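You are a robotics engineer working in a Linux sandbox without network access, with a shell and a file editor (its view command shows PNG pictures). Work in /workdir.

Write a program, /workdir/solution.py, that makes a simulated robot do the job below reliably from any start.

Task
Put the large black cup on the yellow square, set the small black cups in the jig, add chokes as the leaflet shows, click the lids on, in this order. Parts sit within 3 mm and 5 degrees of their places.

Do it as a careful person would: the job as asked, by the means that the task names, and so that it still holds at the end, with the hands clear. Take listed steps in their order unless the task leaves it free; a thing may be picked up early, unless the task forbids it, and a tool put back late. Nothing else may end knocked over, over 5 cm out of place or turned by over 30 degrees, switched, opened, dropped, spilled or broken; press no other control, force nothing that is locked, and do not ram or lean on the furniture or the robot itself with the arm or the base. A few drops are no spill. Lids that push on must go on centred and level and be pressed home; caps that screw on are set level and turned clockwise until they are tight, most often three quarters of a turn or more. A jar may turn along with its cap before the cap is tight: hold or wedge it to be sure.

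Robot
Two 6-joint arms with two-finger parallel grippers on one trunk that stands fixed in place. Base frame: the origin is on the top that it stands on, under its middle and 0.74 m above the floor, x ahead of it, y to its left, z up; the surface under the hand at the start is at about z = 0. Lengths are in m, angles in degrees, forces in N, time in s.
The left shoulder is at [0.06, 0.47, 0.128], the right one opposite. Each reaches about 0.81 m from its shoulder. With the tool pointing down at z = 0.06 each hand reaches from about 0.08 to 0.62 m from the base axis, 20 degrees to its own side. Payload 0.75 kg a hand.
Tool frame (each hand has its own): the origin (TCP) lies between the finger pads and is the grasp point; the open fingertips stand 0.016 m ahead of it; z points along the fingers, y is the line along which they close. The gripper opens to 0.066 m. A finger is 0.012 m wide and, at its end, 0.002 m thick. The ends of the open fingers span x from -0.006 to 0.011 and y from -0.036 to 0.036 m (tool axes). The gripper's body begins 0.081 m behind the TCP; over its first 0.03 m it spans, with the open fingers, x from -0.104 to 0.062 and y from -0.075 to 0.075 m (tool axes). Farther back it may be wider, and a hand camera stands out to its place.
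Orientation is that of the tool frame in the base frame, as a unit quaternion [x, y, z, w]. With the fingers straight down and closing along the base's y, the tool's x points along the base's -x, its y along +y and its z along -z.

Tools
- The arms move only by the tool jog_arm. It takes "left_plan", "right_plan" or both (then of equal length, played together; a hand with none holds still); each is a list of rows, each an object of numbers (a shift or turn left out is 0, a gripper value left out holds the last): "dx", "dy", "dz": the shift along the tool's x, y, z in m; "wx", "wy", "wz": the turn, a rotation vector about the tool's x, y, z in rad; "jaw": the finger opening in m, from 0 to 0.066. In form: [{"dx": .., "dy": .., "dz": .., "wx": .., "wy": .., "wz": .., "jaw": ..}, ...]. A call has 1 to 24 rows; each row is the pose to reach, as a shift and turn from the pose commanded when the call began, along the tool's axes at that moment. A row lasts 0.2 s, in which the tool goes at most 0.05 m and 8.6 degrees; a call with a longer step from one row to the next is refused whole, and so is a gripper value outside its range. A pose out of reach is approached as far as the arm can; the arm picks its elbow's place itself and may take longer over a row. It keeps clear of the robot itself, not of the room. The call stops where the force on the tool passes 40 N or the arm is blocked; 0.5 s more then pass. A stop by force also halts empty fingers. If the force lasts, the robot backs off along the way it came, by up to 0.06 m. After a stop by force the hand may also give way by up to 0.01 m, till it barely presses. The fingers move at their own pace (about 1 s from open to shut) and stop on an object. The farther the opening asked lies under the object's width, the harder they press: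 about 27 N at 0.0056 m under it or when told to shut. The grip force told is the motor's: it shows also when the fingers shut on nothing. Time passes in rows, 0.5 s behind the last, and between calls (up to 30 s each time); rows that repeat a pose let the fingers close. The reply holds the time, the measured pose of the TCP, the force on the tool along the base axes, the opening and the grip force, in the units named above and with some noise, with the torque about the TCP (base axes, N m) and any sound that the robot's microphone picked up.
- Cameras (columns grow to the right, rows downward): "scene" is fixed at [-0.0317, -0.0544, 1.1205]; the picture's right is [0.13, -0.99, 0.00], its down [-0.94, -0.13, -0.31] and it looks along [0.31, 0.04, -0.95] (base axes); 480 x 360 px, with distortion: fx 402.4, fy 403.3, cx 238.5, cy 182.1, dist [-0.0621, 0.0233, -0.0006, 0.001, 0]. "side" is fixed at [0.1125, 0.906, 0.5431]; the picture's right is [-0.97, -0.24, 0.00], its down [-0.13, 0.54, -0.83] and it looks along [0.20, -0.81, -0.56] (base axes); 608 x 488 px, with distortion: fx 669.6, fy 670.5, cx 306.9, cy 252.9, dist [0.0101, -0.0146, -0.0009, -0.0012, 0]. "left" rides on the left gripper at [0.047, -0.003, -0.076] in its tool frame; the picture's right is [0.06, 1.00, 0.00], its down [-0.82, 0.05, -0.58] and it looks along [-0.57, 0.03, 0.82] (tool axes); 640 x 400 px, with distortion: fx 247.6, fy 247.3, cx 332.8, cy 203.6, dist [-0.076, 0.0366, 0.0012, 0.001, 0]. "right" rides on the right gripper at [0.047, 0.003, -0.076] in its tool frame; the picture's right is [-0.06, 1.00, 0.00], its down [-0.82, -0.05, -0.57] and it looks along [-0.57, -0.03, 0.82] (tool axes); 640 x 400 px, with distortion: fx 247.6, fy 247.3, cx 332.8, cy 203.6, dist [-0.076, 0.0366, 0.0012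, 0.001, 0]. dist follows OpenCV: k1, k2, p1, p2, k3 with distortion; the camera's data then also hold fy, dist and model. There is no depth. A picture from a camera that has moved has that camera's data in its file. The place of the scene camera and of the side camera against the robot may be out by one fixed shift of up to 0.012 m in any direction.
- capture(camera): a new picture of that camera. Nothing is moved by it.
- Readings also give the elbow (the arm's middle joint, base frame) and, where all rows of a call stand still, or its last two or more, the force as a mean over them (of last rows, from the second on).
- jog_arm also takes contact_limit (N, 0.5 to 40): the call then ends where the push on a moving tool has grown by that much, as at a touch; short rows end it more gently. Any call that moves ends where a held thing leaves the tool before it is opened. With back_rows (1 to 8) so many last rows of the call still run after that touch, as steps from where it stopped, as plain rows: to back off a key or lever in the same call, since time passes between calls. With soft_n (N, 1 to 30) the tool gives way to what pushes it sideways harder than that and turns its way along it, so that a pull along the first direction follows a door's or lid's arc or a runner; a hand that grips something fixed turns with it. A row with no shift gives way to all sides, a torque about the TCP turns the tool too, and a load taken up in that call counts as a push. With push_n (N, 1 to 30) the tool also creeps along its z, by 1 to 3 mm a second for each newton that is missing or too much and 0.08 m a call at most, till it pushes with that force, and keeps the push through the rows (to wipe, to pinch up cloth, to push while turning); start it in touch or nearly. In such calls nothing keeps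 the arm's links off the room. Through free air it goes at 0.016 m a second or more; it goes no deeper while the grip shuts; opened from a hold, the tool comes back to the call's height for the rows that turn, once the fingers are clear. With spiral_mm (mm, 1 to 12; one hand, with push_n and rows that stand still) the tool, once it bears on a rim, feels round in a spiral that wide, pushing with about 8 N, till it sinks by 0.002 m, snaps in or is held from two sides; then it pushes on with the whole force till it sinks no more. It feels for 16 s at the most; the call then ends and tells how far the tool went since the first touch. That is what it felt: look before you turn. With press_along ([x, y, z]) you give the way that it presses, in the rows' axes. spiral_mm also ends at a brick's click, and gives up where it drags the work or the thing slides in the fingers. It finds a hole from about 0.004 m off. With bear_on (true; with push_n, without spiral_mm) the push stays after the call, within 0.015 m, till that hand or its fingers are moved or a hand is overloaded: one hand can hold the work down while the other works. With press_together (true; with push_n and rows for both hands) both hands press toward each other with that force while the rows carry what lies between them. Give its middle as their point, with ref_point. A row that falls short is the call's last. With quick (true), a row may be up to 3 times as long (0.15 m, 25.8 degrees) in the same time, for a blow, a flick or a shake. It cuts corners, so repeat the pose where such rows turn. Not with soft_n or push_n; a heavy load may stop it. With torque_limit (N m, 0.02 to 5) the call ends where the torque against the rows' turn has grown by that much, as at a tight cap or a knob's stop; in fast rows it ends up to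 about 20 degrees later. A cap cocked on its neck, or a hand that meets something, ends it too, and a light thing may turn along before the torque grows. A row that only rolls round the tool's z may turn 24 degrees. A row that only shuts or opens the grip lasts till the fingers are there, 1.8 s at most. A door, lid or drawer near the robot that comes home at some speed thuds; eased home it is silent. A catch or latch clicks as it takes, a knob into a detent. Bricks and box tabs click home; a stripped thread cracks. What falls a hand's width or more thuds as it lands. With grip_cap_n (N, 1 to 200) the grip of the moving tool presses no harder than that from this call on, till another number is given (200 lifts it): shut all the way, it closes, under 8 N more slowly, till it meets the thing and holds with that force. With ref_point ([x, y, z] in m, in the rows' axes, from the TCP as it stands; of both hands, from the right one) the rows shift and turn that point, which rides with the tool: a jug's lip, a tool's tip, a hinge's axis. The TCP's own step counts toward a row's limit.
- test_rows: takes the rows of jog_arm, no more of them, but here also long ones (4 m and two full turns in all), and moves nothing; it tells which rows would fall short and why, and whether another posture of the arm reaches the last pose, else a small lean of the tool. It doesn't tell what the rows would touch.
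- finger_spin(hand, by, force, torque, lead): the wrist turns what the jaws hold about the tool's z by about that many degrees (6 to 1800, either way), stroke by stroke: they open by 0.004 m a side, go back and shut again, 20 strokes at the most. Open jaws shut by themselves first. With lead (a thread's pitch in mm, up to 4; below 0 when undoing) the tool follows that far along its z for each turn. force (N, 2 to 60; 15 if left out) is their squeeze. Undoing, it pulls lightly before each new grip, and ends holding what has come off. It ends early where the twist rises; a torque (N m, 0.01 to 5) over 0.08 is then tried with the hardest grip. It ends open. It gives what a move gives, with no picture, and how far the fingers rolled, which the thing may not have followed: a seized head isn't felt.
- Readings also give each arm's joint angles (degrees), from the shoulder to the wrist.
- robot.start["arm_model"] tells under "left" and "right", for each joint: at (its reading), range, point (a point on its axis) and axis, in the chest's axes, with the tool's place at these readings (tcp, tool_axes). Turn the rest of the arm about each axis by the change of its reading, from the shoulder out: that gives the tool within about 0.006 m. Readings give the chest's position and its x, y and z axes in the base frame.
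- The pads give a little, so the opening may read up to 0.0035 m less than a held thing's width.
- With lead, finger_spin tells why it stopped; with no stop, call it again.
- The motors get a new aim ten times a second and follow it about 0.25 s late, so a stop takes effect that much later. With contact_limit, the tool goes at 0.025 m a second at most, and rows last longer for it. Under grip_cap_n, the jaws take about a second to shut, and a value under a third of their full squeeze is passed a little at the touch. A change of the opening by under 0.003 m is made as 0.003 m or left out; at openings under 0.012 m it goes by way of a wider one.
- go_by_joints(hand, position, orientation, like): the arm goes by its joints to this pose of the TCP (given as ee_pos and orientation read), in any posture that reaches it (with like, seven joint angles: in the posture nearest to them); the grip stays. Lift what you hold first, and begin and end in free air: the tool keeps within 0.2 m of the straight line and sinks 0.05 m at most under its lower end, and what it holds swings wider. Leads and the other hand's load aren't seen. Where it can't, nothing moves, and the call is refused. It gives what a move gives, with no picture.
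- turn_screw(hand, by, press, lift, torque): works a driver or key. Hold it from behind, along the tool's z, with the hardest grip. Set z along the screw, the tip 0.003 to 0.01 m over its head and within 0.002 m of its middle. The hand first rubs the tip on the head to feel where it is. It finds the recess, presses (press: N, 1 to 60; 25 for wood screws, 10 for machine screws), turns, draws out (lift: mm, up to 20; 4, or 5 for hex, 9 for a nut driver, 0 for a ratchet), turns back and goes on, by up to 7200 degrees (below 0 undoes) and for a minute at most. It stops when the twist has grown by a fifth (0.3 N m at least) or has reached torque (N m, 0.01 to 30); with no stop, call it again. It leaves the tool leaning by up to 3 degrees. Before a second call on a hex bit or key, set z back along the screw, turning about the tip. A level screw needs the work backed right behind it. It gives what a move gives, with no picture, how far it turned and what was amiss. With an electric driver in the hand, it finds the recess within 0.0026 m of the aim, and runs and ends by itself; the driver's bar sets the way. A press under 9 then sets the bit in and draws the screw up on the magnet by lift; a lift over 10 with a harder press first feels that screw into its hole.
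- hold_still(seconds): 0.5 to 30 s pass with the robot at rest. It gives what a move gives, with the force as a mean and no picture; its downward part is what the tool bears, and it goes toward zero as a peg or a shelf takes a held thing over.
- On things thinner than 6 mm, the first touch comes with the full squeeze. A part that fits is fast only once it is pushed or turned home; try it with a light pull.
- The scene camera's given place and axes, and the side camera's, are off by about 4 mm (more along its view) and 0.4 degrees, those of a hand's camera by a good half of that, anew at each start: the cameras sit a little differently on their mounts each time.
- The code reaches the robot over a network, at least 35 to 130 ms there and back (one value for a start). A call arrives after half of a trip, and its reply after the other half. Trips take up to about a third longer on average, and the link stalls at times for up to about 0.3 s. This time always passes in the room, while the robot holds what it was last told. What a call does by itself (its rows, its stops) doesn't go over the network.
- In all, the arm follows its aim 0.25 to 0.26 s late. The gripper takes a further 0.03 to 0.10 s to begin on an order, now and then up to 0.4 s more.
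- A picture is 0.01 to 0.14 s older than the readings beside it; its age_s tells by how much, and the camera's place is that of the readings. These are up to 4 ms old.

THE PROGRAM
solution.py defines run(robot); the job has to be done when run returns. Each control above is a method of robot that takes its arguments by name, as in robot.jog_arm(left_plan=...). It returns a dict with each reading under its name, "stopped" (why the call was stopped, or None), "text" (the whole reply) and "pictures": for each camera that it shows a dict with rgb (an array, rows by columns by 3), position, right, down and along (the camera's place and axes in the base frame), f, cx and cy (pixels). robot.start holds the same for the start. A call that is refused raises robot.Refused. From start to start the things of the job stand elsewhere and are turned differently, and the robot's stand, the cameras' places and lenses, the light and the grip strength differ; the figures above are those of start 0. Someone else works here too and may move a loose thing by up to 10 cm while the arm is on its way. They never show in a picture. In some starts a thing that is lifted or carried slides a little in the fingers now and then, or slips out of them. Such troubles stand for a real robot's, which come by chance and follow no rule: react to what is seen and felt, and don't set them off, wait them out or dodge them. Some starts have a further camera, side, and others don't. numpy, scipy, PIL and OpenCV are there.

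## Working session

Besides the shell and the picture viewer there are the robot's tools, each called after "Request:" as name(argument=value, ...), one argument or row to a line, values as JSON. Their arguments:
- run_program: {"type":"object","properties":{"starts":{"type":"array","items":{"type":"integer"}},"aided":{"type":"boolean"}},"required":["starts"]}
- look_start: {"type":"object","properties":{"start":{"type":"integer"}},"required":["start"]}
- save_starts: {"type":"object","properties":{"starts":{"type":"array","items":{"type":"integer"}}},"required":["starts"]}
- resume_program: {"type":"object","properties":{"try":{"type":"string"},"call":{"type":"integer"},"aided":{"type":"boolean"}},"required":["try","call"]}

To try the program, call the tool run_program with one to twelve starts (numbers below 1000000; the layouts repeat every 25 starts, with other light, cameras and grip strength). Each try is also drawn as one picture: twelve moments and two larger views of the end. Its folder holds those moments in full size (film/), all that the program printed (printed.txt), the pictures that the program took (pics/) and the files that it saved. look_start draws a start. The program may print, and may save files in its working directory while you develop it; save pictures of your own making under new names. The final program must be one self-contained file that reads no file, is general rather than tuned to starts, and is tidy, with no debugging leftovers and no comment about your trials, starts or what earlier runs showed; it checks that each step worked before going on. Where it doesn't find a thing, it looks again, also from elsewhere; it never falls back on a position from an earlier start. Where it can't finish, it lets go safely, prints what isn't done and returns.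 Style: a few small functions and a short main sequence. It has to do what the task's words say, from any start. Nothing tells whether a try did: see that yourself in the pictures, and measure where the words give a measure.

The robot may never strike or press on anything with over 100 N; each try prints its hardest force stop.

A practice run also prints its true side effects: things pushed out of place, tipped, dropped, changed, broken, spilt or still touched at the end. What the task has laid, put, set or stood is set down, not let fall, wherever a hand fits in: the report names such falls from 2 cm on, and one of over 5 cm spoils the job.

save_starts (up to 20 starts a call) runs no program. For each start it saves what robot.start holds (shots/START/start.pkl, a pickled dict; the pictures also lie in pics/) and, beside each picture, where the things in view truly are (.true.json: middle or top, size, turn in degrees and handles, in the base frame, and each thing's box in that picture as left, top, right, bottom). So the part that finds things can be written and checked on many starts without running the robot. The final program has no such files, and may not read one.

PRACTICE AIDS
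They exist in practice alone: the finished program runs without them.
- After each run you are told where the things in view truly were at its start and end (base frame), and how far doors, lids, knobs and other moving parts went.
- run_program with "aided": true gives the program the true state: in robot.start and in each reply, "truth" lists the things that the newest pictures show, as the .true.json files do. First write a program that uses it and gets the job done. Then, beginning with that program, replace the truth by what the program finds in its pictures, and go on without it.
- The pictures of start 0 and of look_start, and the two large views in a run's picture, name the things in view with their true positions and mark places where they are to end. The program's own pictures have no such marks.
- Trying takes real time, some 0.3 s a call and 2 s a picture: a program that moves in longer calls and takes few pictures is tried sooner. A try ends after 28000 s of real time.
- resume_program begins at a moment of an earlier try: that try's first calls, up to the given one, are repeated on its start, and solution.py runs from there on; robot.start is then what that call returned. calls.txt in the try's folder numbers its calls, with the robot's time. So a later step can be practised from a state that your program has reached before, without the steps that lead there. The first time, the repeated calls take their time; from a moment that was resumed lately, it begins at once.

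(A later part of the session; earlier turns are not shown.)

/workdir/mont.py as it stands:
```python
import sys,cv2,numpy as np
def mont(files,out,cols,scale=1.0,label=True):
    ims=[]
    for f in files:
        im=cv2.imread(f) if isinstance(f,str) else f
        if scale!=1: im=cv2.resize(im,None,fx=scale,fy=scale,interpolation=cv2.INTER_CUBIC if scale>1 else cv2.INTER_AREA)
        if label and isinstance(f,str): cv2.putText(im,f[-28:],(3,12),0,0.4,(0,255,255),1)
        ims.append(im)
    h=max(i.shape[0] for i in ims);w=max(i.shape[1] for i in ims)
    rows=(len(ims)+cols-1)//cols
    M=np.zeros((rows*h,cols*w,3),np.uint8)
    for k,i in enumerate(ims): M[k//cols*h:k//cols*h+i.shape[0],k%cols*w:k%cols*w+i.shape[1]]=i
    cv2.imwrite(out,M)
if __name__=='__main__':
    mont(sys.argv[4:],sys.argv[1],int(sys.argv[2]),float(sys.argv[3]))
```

Request:
run_program(
  starts=[5],
  aided=true,
)

```text
start 5: the program ran to its end; ended at 241 s after 182 calls; force stops 0; side effects: pot cup2 is still touched; picture: runs/007_start5/film.png
truly, at the start (base frame, m): large black cup middle [0.577, -0.092, 0.063], turned 96.0 degrees; yellow square top [0.396, -0.33, 0.0], turned -90.0 degrees; small black cup middle [0.025, 0.247, 0.018], turned -46.0 degrees; red choke middle [0.336, 0.317, 0.011], turned -41.0 degrees; small black cup middle [0.15, -0.005, 0.018], turned 79.0 degrees; blue choke middle [0.394, 0.414, 0.011], turned 100.0 degrees; small black cup middle [0.312, 0.194, 0.018], turned -89.0 degrees; yellow choke middle [0.311, 0.472, 0.011], turned -178.0 degrees; small black cup middle [0.43, 0.174, 0.018], turned -30.0 degrees; green choke middle [0.105, 0.141, 0.011], turned -94.0 degrees; cream lid middle [0.225, -0.183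, 0.012], turned -80.0 degrees; cream lid middle [0.305, -0.169, 0.012], turned 4.0 degrees; cream lid middle [0.128, -0.192, 0.012], turned -161.0 degrees; cream lid middle [0.488, -0.227, 0.012], turned 151.0 degrees; leaflet middle [0.607, 0.254, 0.133], turned -83.0 degrees
truly, at the end (base frame, m): large black cup middle [0.577, -0.092, 0.063], turned 96.0 degrees; yellow square top [0.396, -0.33, 0.0], turned -90.0 degrees; small black cup middle [0.025, 0.247, 0.018], turned -46.0 degrees; red choke middle [0.314, 0.37, 0.011], turned -39.0 degrees; small black cup middle [0.15, -0.005, 0.018], turned 79.0 degrees; blue choke middle [0.394, 0.414, 0.011], turned 100.0 degrees; small black cup middle [0.263, 0.101, 0.05], turned -142.0 degrees; yellow choke middle [0.311, 0.472, 0.011], turned -178.0 degrees; small black cup middle [0.43, 0.174, 0.018], turned -30.0 degrees; green choke middle [0.105, 0.141, 0.011], turned -94.0 degrees; cream lid middle [0.251, 0.045, 0.02], turned -74.0 degrees; cream lid middle [0.305, -0.169, 0.012], turned 4.0 degrees; cream lid middle [0.128, -0.192, 0.012], turned -161.0 degrees; cream lid middle [0.488, -0.227, 0.012], turned 151.0 degrees; leaflet middle [0.607, 0.254, 0.133], turned -83.0 degrees
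None w 0.0175 33.0 []
lid at [251.7  47.5  68.9] err [2.1 1.6 5.4] F None w 0.0175 33.0 []
lid at [250.1  46.2  65.8] err [0.5 0.3 5.4] F None w 0.0175 33.1 []
lid at [251.5  47.1  64.7] err [1.9 1.2 7.2] F None w 0.0175 33.4 []
lid at [251.4  45.6  61.6] err [ 1.8 -0.2  7.2] F None w 0.0175 33.3 []
lid at [248.9  45.1  48.8] err [-0.7 -0.8 -2.6] F None w 0.0175 33.3 []
lid at [249.4  46.4  49. ] err [-0.2  0.5  0.6] F None w 0.0175 32.9 []
lid at [249.2  45.4  44.6] err [-0.4 -0.5 -0.9] F None w 0.0175 33.2 []
lid at [249.4  45.7  43.3] err [-0.2 -0.2  0.8] F None w 0.0175 33.3 []
lid at [249.3  45.7  38.7] err [-0.3 -0.1 -0.8] F None w 0.0175 33.2 []
lid at [249.3  46.7  37.3] err [-0.4  0.8  0.8] F None w 0.0175 33.1 []
lid at [249.9  46.8  36. ] err [0.3 1.  2.5] F None w 0.0175 33.1 []
lid at [249.9  46.8  36. ] err [0.3 1.  5.5] F None w 0.0175 32.7 []
lid at [249.9  46.9  35.9] err [0.3 1.1 8.4] F None w 0.0175 32.3 []
lid at [249.8  46.9  35.9] err [ 0.2  1.1 11.4] F None w 0.0175 32.6 []
lid at [249.7  47.   35.8] err [ 0.1  1.1 14.3] F None w 0.0173 33.0 []
lid at [249.7  47.1  35.7] err [ 0.1  1.2 17.2] F None w 0.0173 33.3 []
clock: 233.5
left_ee_pos: [0.2554, 0.1284, 0.0551]
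left_orientation: [0.631, 0.657, -0.294, 0.288]
left_wrist_force: [0.1, 1.2, 0.0]
left_torque: [0.09, 0.01, -0.02]
left_width: 0.0403
left_grasp_force: 0.1
left_joint angles: [44.7, 5.0, 0.0, 136.3, 90.2, 31.9, -121.9]
left_elbow: [0.121, 0.41, 0.422]
right_ee_pos: [0.2523, 0.0446, 0.038]
right_orientation: [-0.59, 0.803, 0.056, 0.07]
right_wrist_force: [-2.6, -5.1, 19.5]
right_torque: [-0.41, 0.09, -0.03]
right_width: 0.0173
right_grasp_force: 33.3
right_joint angles: [69.1, 37.3, 0.0, 71.3, 1.1, 61.1, -4.0]
right_elbow: [0.1421, -0.2559, 0.33]
right joints allow a turn about the tool's z of: [180.0, -170.0]
chest position: [-0.0002, 0.0001, 0.128]
chest axes: [[1.0, 0.0, 0.0002], [0.0, 1.0, 0.0], [-0.0002, 0.0, 1.0]]
[{'name': 'cream lid', 'centre': [0.251, 0.045, 0.02], 'size': [0.052, 0.052, 0.023], 'yaw': -74.0, 'tilt': 0, 'foot_top_z': [0.008, 0.031]}, {'name': 'cream lid', 'centre': [0.305, -0.169, 0.012], 'size': [0.052, 0.052, 0.023], 'yaw': 4.0, 'tilt': 0, 'foot_top_z': [0.0, 0.023]}, {'name': 'cream lid', 'centre': [0.128, -0.192, 0.012], 'size': [0.052, 0.052, 0.023], 'yaw': -161.0, 'tilt': 0, 'foot_top_z': [0.0, 0.023]}, {'name': 'cream lid', 'centre': [0.488, -0.227, 0.012], 'size': [0.052, 0.052, 0.023], 'yaw': 151.0, 'tilt': 0, 'foot_top_z': [0.0, 0.023]}]
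```

```bash
cd /workdir; sed -n '24,75p' runs/007_start5/printed.txt | sed 's/  */ /g' | cut -c1-170; cat > show.py <<'E'
import sys,pickle,cv2,numpy as np
from mont import mont
def load(run): return pickle.load(open(f'runs/{run}/log.pkl','rb'))
def img(e): return cv2.imdecode(np.frombuffer(e['png'],np.uint8),1)
if __name__=='__main__':
    L=load(sys.argv[1]);cols=int(sys.argv[2]);sc=float(sys.argv[3]);crop=eval(sys.argv[4]);ims=[]
    for i,e in enumerate(L):
        if 'png' in e and any(str(i)==a or (not a.isdigit() and e.get('tag','').startswith(a)) for a in sys.argv[5:]):
            im=img(e)[...,::-1]
            if crop: im=im[crop[1]:crop[3],crop[0]:crop[2]]
            im=cv2.resize(im,None,fx=sc,fy=sc,interpolation=cv2.INTER_CUBIC if sc>1 else cv2.INTER_AREA);cv2.putText(im,f"{i} {e['side']} {e.get('tag','')}",(3,14),0,0.5,(0,255,255),1);ims.append(im)
    mont(ims,'v/a.png',cols)
E
python show.py 007_start5 4 0.7 None cup 'choke p' 'choke s' 'choke u'
```

```text
 [ 0. -1.39 -0.67 0. -0.31 0. ]
 [ 0.29 0.52 0.45 0.11 0.12 0.43]]
pre at [312.9 192.9 34.9] err [-0.8 0.8 -1.3] F None w 0.066 0.0 []
shut at [312.3 192.4 34.9] err [-1.4 0.3 -1.4] F [-0.2, 1.43, 2.47] w 0.0506 33.3 []
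up at [313.1 191.7 116. ] err [-0.6 -0.3 -0.3] F None w 0.0506 33.0 []
cup at [250.1 42.8 60.3] err [-0.1 0.4 -1. ] F None w 0.0506 32.9 []
cup at [250.6 42.3 59.8] err [ 0.3 -0.1 0.5] F None w 0.0506 33.2 []
cup at [250.3 43.1 57.1] err [ 0. 0.7 -0.2] F None w 0.0506 33.2 []
cup at [250.5 42.4 55.7] err [ 0.2 -0. 0.4] F None w 0.0506 32.5 []
cup at [250.9 42.4 54.8] err [ 0.6 -0. 1.5] F None w 0.0506 33.3 []
cup at [251. 41.9 52.6] err [ 0.7 -0.5 1.3] F None w 0.0506 33.1 []
cup at [251.1 42.2 50.8] err [ 0.9 -0.2 1.5] F None w 0.0506 32.9 []
cup at [251.3 42.2 48.7] err [ 1.1 -0.2 1.4] F None w 0.0506 32.9 []
cup at [251.1 42.4 46.7] err [ 0.9 -0. 1.4] F None w 0.0506 32.9 []
cup at [250.7 42.1 44.1] err [ 0.5 -0.3 0.8] F None w 0.0506 32.9 []
cup at [250.8 41.7 42.7] err [ 0.5 -0.7 1.4] F None w 0.0506 33.6 []
cup at [250.8 41.6 42.6] err [ 0.5 -0.8 3.3] F None w 0.0506 32.8 []
cup at [251.2 41.6 42.6] err [ 0.9 -0.8 5.3] F None w 0.0506 32.7 []
cup at [251.3 41.3 42.6] err [ 1. -1.1 7.3] F None w 0.0506 32.7 []
cup at [251.3 41.4 42.6] err [ 1. -1. 9.3] F None w 0.0506 32.6 []
[{'name': 'small black cup', 'centre': [0.025, 0.247, 0.018], 'size': [0.052, 0.052, 0.036], 'yaw': -46.0, 'tilt': 0, 'foot_top_z': [0.0, 0.036]}, {'name': 'small black c
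pre at [337.7 315.4 32.9] err [-0.6 -0.3 0.6] F None w 0.0655 0.0 []
shut at [336.7 315.4 32.7] err [-1.6 -0.4 0.5] F [5.13, -1.53, -1.82] w 0.0 24.0 []
up at [337.8 315.9 115. ] err [-0.4 0.1 -1.3] F None w 0.0 24.2 []
choke at [250.4 43.6 81.3] err [ 0.2 1.2 -1. ] F None w 0.0 23.1 []
choke at [251.7 41.9 80.4] err [ 1.4 -0.5 0.1] F None w 0.0 23.8 []
choke at [251.6 42.1 78.9] err [ 1.3 -0.3 0.6] F None w 0.0 23.5 []
choke at [251.7 41.9 76.4] err [ 1.4 -0.5 0.1] F None w 0.0 23.8 []
choke at [251.3 42.4 75.8] err [ 1. -0. 1.5] F None w 0.0 23.6 []
choke at [251.6 42.7 71.9] err [ 1.3 0.3 -0.4] F None w 0.0 24.0 []
choke at [251.7 42.7 71.5] err [1.4 0.3 1.2] F None w 0.0 24.0 []
choke at [250.4 40.9 70.1] err [ 0.2 -1.5 1.8] F None w 0.0 23.4 []
choke at [250.1 41. 66.6] err [-0.1 -1.4 0.3] F None w 0.0 23.3 []
choke at [250.5 41. 66. ] err [ 0.3 -1.4 1.7] F None w 0.0 24.1 []
choke at [250.3 41.2 62.7] err [ 0. -1.2 0.4] F None w 0.0 23.9 []
choke at [250.4 41.4 60.9] err [ 0.1 -1. 0.6] F None w 0.0 23.4 []
choke at [250.7 41.2 60.8] err [ 0.4 -1.2 2.5] F None w 0.0 23.6 []
choke at [250. 41.4 56.5] err [-0.3 -1. 0.2] F None w 0.0 23.4 []
choke at [251.1 41.6 54.8] err [ 0.8 -0.8 0.6] F None w 0.0 24.0 []
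choke at [251.2 41.5 54. ] err [ 0.9 -0.9 1.7] F None w 0.0 23.7 []
open at [250.3 41.8 54. ] err [ 0. -0.6 -2.3] F [3.04, -4.7, -0.36] w 0.0377 0.0 []
[{'name': 'red choke', 'centre': [0.314, 0.37, 0.011], 'size': [0.043, 0.043, 0.022], 'yaw': -39.0, 'tilt': 0, 'foot_top_z': [0.0, 0.022]}]
pre at [ 225.4 -182.2 28.4] err [-0.2 -0.2 -0.1] F None w 0.0401 0.0 []
shut at [ 225. -182. 28.4] err [-0.6 -0. -0.1] F [3.24, 4.94, -0.53] w 0.0175 33.0 []
up at [ 225.5 -182.4 115.6] err [-0.1 -0.4 -0.9] F None w 0.0175 32.5 []
lid at [249.8 46.5 79.8] err [0.2 0.7 1.3] F None w 0.0175 33.5 []
lid at [250.2 45.3 73.7] err [ 0.6 -0.6 -1.8] F None w 0.0175 33.1 []
lid at [250.2 44.6 73.7] err [ 0.6 -1.3 1.2] F None w 0.0175 33.4 []
lid at [251.2 46.1 70. ] err [1.6 0.2 0.6] F None w 0.0175 32.7 []
lid at [251.2 46.1 69.8] err [1.6 0.2 3.4] F None w 0.0175 33.0 []
lid at [251.7 47.5 68.9] err [2.1 1.6 5.4] F None w 0.0175 33.0 []
lid at [250.1 46.2 65.8] err [0.5 0.3 5.4] F None w 0.0175 33.1 []
```

View /workdir/v/a.png

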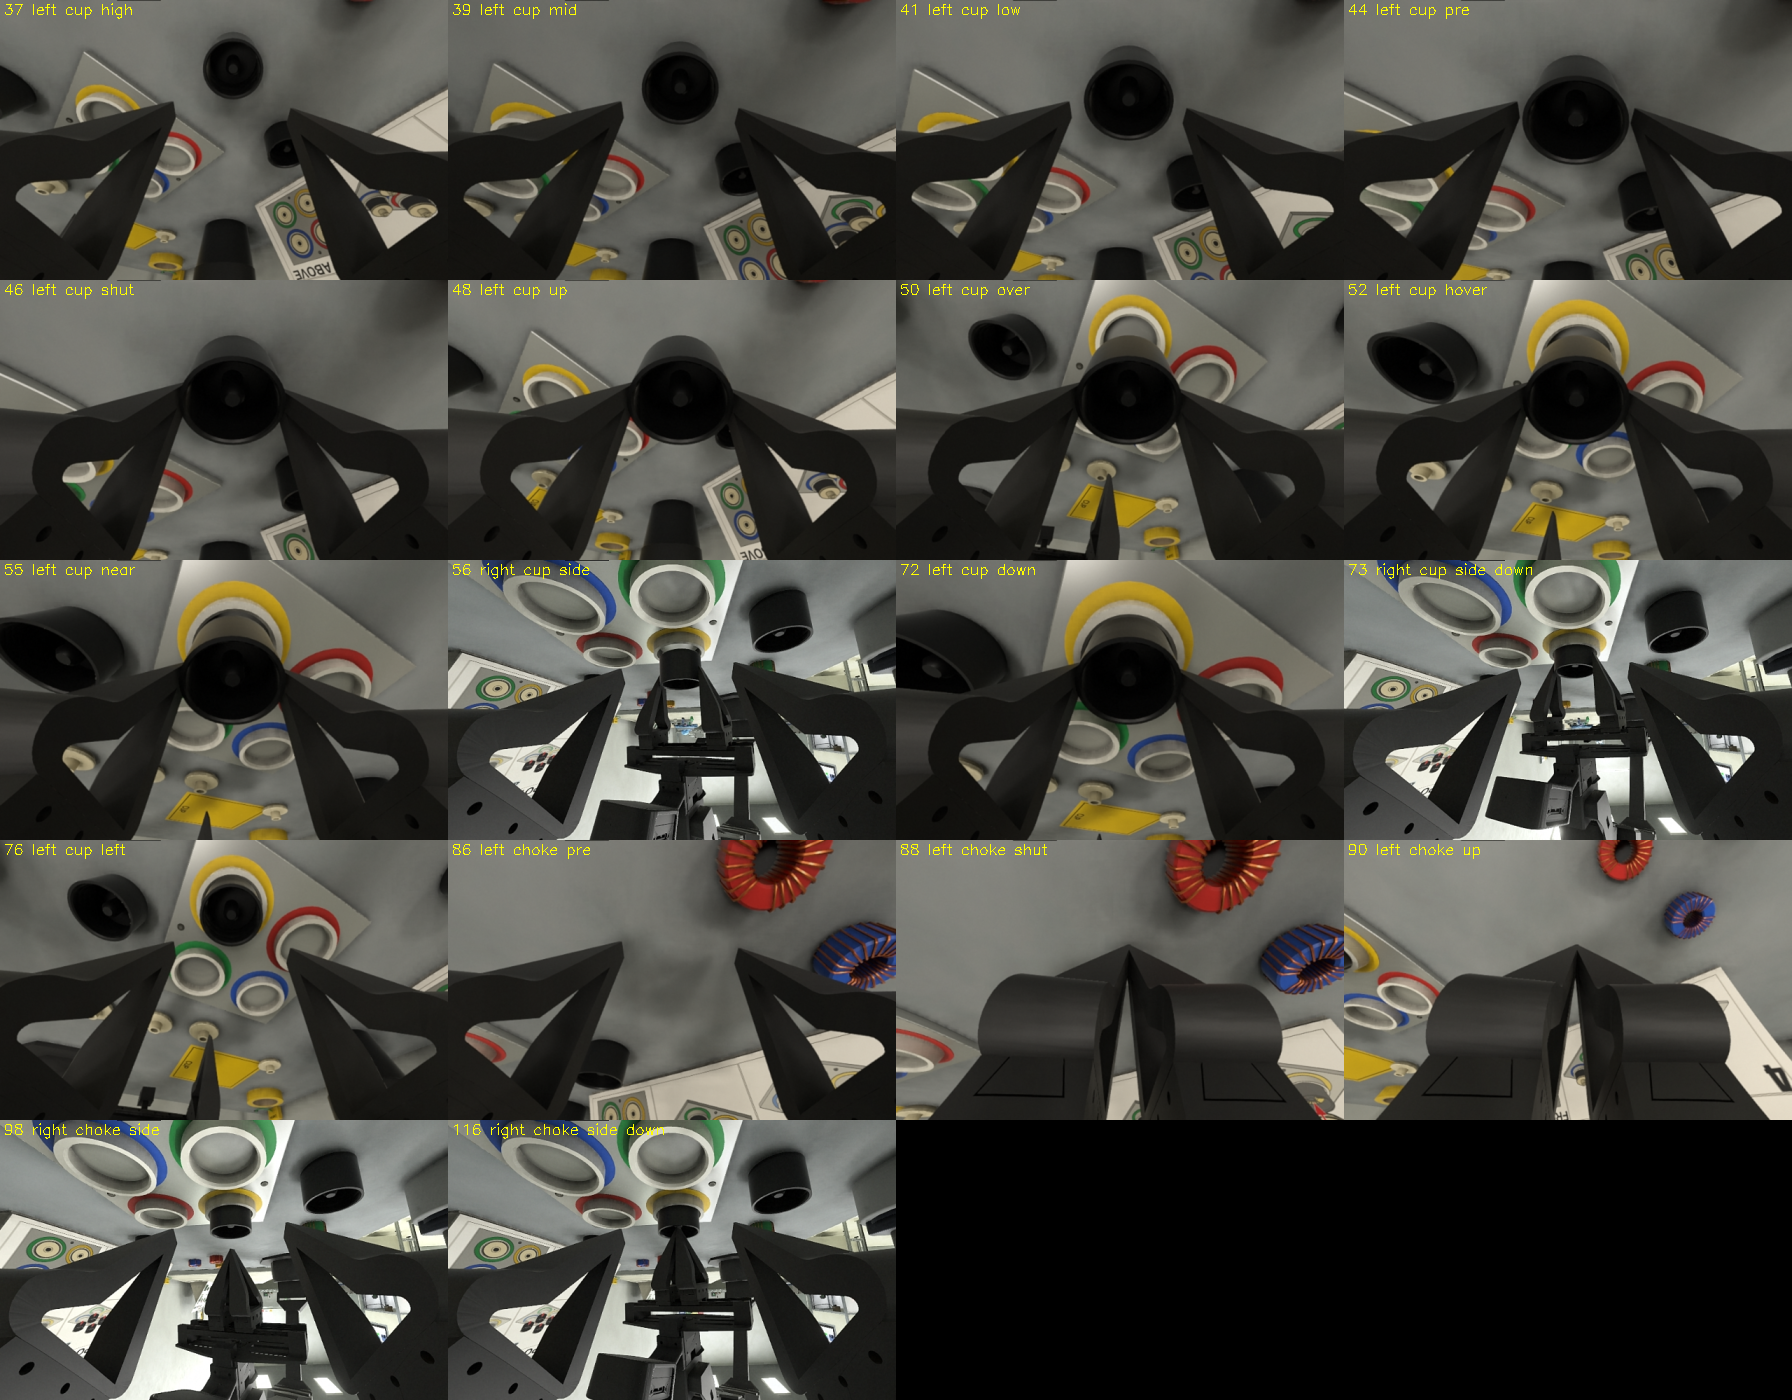

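```bash
cd /workdir; ls; ls src runs; cat src/a_geom.py src/b_arm.py
```

```text
cal.pkl
camlib.py
e1.py
e2.py
e3.py
e3run.py
e4run.py
lib0.py
mont.py
pics
runs
shots
show.py
solution.py
src
start0
stats.py
t1.py
t2.py
t3.py
t4.py
t5.py
t6.py
t7.py
t8.py
v
vis0.py
runs:
003_start0
004_start1
004_start13
004_start5
005_start10
006_start5
007_start5

src:
a_geom.py
b_arm.py
c_view.py
z_debug.py
"""Pot four chokes: large cup on its square, then cups, chokes and lids into the jig."""
import cv2
import numpy as np
from scipy.optimize import least_squares
from scipy.spatial.transform import Rotation

# ---------------------------------------------------------------- geometry

SHOULDER = {"left": np.array([0.06, 0.47, 0.128]), "right": np.array([0.06, -0.47, 0.128])}
UPPER_ARM, FOREARM, HAND = 0.30585, 0.3, 0.1998
RAD = np.pi / 180


def frame(rot=np.eye(3), at=(0, 0, 0)):
    pose = np.eye(4)
    pose[:3, :3], pose[:3, 3] = rot, at
    return pose


def shift(x=0.0, y=0.0, z=0.0):
    return frame(at=(x, y, z))


def turn(axis, angle):
    pose, (i, j) = np.eye(4), {"x": (1, 2), "y": (2, 0), "z": (0, 1)}[axis]
    pose[i, i] = pose[j, j] = np.cos(angle)
    pose[j, i], pose[i, j] = np.sin(angle), -np.sin(angle)
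    return pose


def inv(pose):
    return frame(pose[:3, :3].T, -pose[:3, :3].T @ pose[:3, 3])


def apply(pose, points):
    return np.asarray(points) @ pose[:3, :3].T + pose[:3, 3]


def twist(six):
    """The pose of a shift and a rotation vector."""
    return frame(cv2.Rodrigues(np.array(six[3:], float))[0], six[:3])


def untwist(pose):
    return np.r_[pose[:3, 3], Rotation.from_matrix(pose[:3, :3]).as_rotvec()]


def circle(radius, z, count=48):
    angle = np.arange(count) * 2 * np.pi / count
    return np.c_[radius * np.cos(angle), radius * np.sin(angle), np.full(count, z)]


def links(side, q):
    """Frames at the shoulder, the elbow, the wrist and the tool for six joint angles."""
    shoulder = frame(at=SHOULDER[side]) @ turn("z", q[0]) @ turn("y", q[1])
    elbow = shoulder @ shift(z=UPPER_ARM) @ turn("y", q[2])
    wrist = elbow @ shift(z=FOREARM) @ turn("z", q[3]) @ turn("y", q[4])
    return shoulder, elbow, wrist, wrist @ turn("z", q[5]) @ shift(z=HAND)


def forward(side, q):
    return links(side, q)[3]


def joints(side, pose):
    """Joint angles for a tool pose, elbow up; out of reach the arm comes out straight."""
    wrist = pose[:3, 3] - HAND * pose[:3, 2] - SHOULDER[side]
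    far = np.linalg.norm(wrist)
    bend = np.arccos(np.clip((far**2 - UPPER_ARM**2 - FOREARM**2) / (2 * UPPER_ARM * FOREARM), -1, 1))
    lean = np.arccos(wrist[2] / far) - np.arctan2(FOREARM * np.sin(bend), UPPER_ARM + FOREARM * np.cos(bend))
    waist = np.arctan2(wrist[1], wrist[0])
    m = (turn("z", waist) @ turn("y", lean + bend))[:3, :3].T @ pose[:3, :3]
    return np.array([waist, lean, bend, np.arctan2(m[1, 2], m[0, 2]), np.arccos(np.clip(m[2, 2], -1, 1)),
                     np.arctan2(m[2, 1], -m[2, 0])])


def facing(yaw, tilt=0.0):
    """Fingers down, camera looking toward yaw, the tips tilted that way about the closing axis."""
    return turn("z", yaw) @ turn("y", np.pi - tilt)


# ---------------------------------------------------------------- arms

class Trouble(Exception):
    """A step did not work; the caller may look again and retry."""


def gravity(q):
    """How hard gravity turns each joint, on a scale where 1 is the arm stretched out level."""
    pitch = q[1] + q[2]
    hand = np.sin(pitch + q[4] * np.cos(q[3]))
    outer = 0.8 * np.sin(pitch) + 0.2 * hand
    return np.array([0, 0.55 * np.sin(q[1]) + 0.45 * outer, outer, 0, hand, 0])


class Arm:
    """One arm. It learns its joints' sag and friction, and leads its aim by that much."""

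    def __init__(self, robot, side):
        self.robot, self.side = robot, side
        self.offset = np.zeros(6)                       # true joint angle less its reading
        self.lead = RAD * np.array([[0, 0, 0, 0, 0, 0],                       # constant,
                                    [0, -1.5, -0.7, 0, -0.1, 0],              # times gravity,
                                    [0.22, 0.62, 0.42, 0.22, 0.18, 0.22]]).T  # times direction
        self.doubt = np.tile(np.diag([0.1, 0.4, 0.12])**2 * RAD**2, (6, 1, 1))
        self.way = np.zeros(6)
        self.aim = None                                 # commanded joints; None where unknown
        self.read(robot.start)
        self.mount = inv(self.pose) @ camera_pose(robot.start["pictures"][side])
        self.given_mount = self.mount

    def read(self, reply):
        self.reply = reply
        rot = Rotation.from_quat(reply[self.side + "_orientation"]).as_matrix()
        self.reading = joints(self.side, frame(rot, reply[self.side + "_ee_pos"]))
        self.width = reply[self.side + "_width"]

    @property
    def q(self):
        return self.reading + self.offset

    @property
    def pose(self):
        return forward(self.side, self.q)

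    def lead_terms(self, q, way):
        return np.c_[np.ones(6), gravity(q), way]

    def led(self, q, way):
        return q - self.offset + (self.lead * self.lead_terms(q, way)).sum(1)

    def fix_aim(self):
        """Rows count from the commanded pose, so make that pose known by an absolute move on the spot."""
        self.aim, self.way = self.led(self.q, np.zeros(6)), np.zeros(6)
        pose = forward(self.side, self.aim)
        try:
            self.read(self.robot.go_by_joints(hand=self.side, position=pose[:3, 3].tolist(),
                                              orientation=Rotation.from_matrix(pose[:3, :3]).as_quat().tolist()))
        except self.robot.Refused as why:
            note("fix_aim refused", why)  #D

    def send(self, aims, jaw=None):
        """Play joint aims as rows; a stopped call raises Trouble."""
        for first in range(0, len(aims), 24):
            back = inv(forward(self.side, self.aim))
            rows = [dict(zip(("dx", "dy", "dz", "wx", "wy", "wz"), untwist(back @ forward(self.side, aim)).tolist()),
                         **({} if jaw is None else {"jaw": jaw})) for aim in aims[first:first + 24]]
            self.read(self.robot.jog_arm(**{self.side + "_plan": rows}))
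            self.aim = aims[first:first + 24][-1]
            record("jog", self)  #D
            if self.reply["stopped"]:
                self.fix_aim()
                raise Trouble(f"the {self.side} arm stopped: {self.reply['stopped']}")

    def follow(self, poses, jaw=None, learn=True):
        """Go through tool poses, one a row."""
        if self.aim is None:
            self.fix_aim()
        last, aims = self.q, []
        for pose in poses:
            q = joints(self.side, pose)
            moving = abs(q - last) > 0.04 * RAD
            self.way = np.where(moving, np.sign(q - last), self.way)
            last = np.where(moving, q, last)
            aims.append(np.where(moving, self.led(q, self.way), aims[-1] if aims else self.aim))
        asked = aims[-1] != self.aim
        self.send(aims + aims[-1:], jaw)
        if learn:
            terms = self.lead_terms(q, self.way)
            for j in np.flatnonzero(asked):
                self.doubt[j, 0, 0] += (0.05 * RAD)**2
                self.doubt[j, 2, 2] += (0.02 * RAD)**2
                spread = self.doubt[j] @ terms[j]
                gain = spread / (terms[j] @ spread + (0.12 * RAD)**2)
                self.lead[j] += gain * np.clip(last[j] - self.q[j], -RAD, RAD)
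                self.doubt[j] -= np.outer(gain, spread)

    def glide(self, goal, step=0.03, jaw=None):
        """Go straight to a tool pose, easing in and out."""
        start = self.pose
        move = untwist(inv(start) @ goal)
        count = int(np.ceil(1.57 * max(np.linalg.norm(move[:3]) / step, np.linalg.norm(move[3:]) / (6 * RAD), 0.1)))
        self.follow([start @ twist(move * part) for part in 0.5 - 0.5 * np.cos(np.pi * np.arange(1, count + 1) / count)], jaw)

    def grip(self, jaw):
        self.send([self.aim] * 3, jaw)

    def look(self):
        picture = self.robot.capture(camera=self.side)["pictures"][self.side]
        view = View(picture)
        view.reading = self.reading = joints(self.side, camera_pose(picture) @ inv(self.given_mount))
        view.pose = self.pose @ self.mount
        record("look", self, view)  #D
        return view
```

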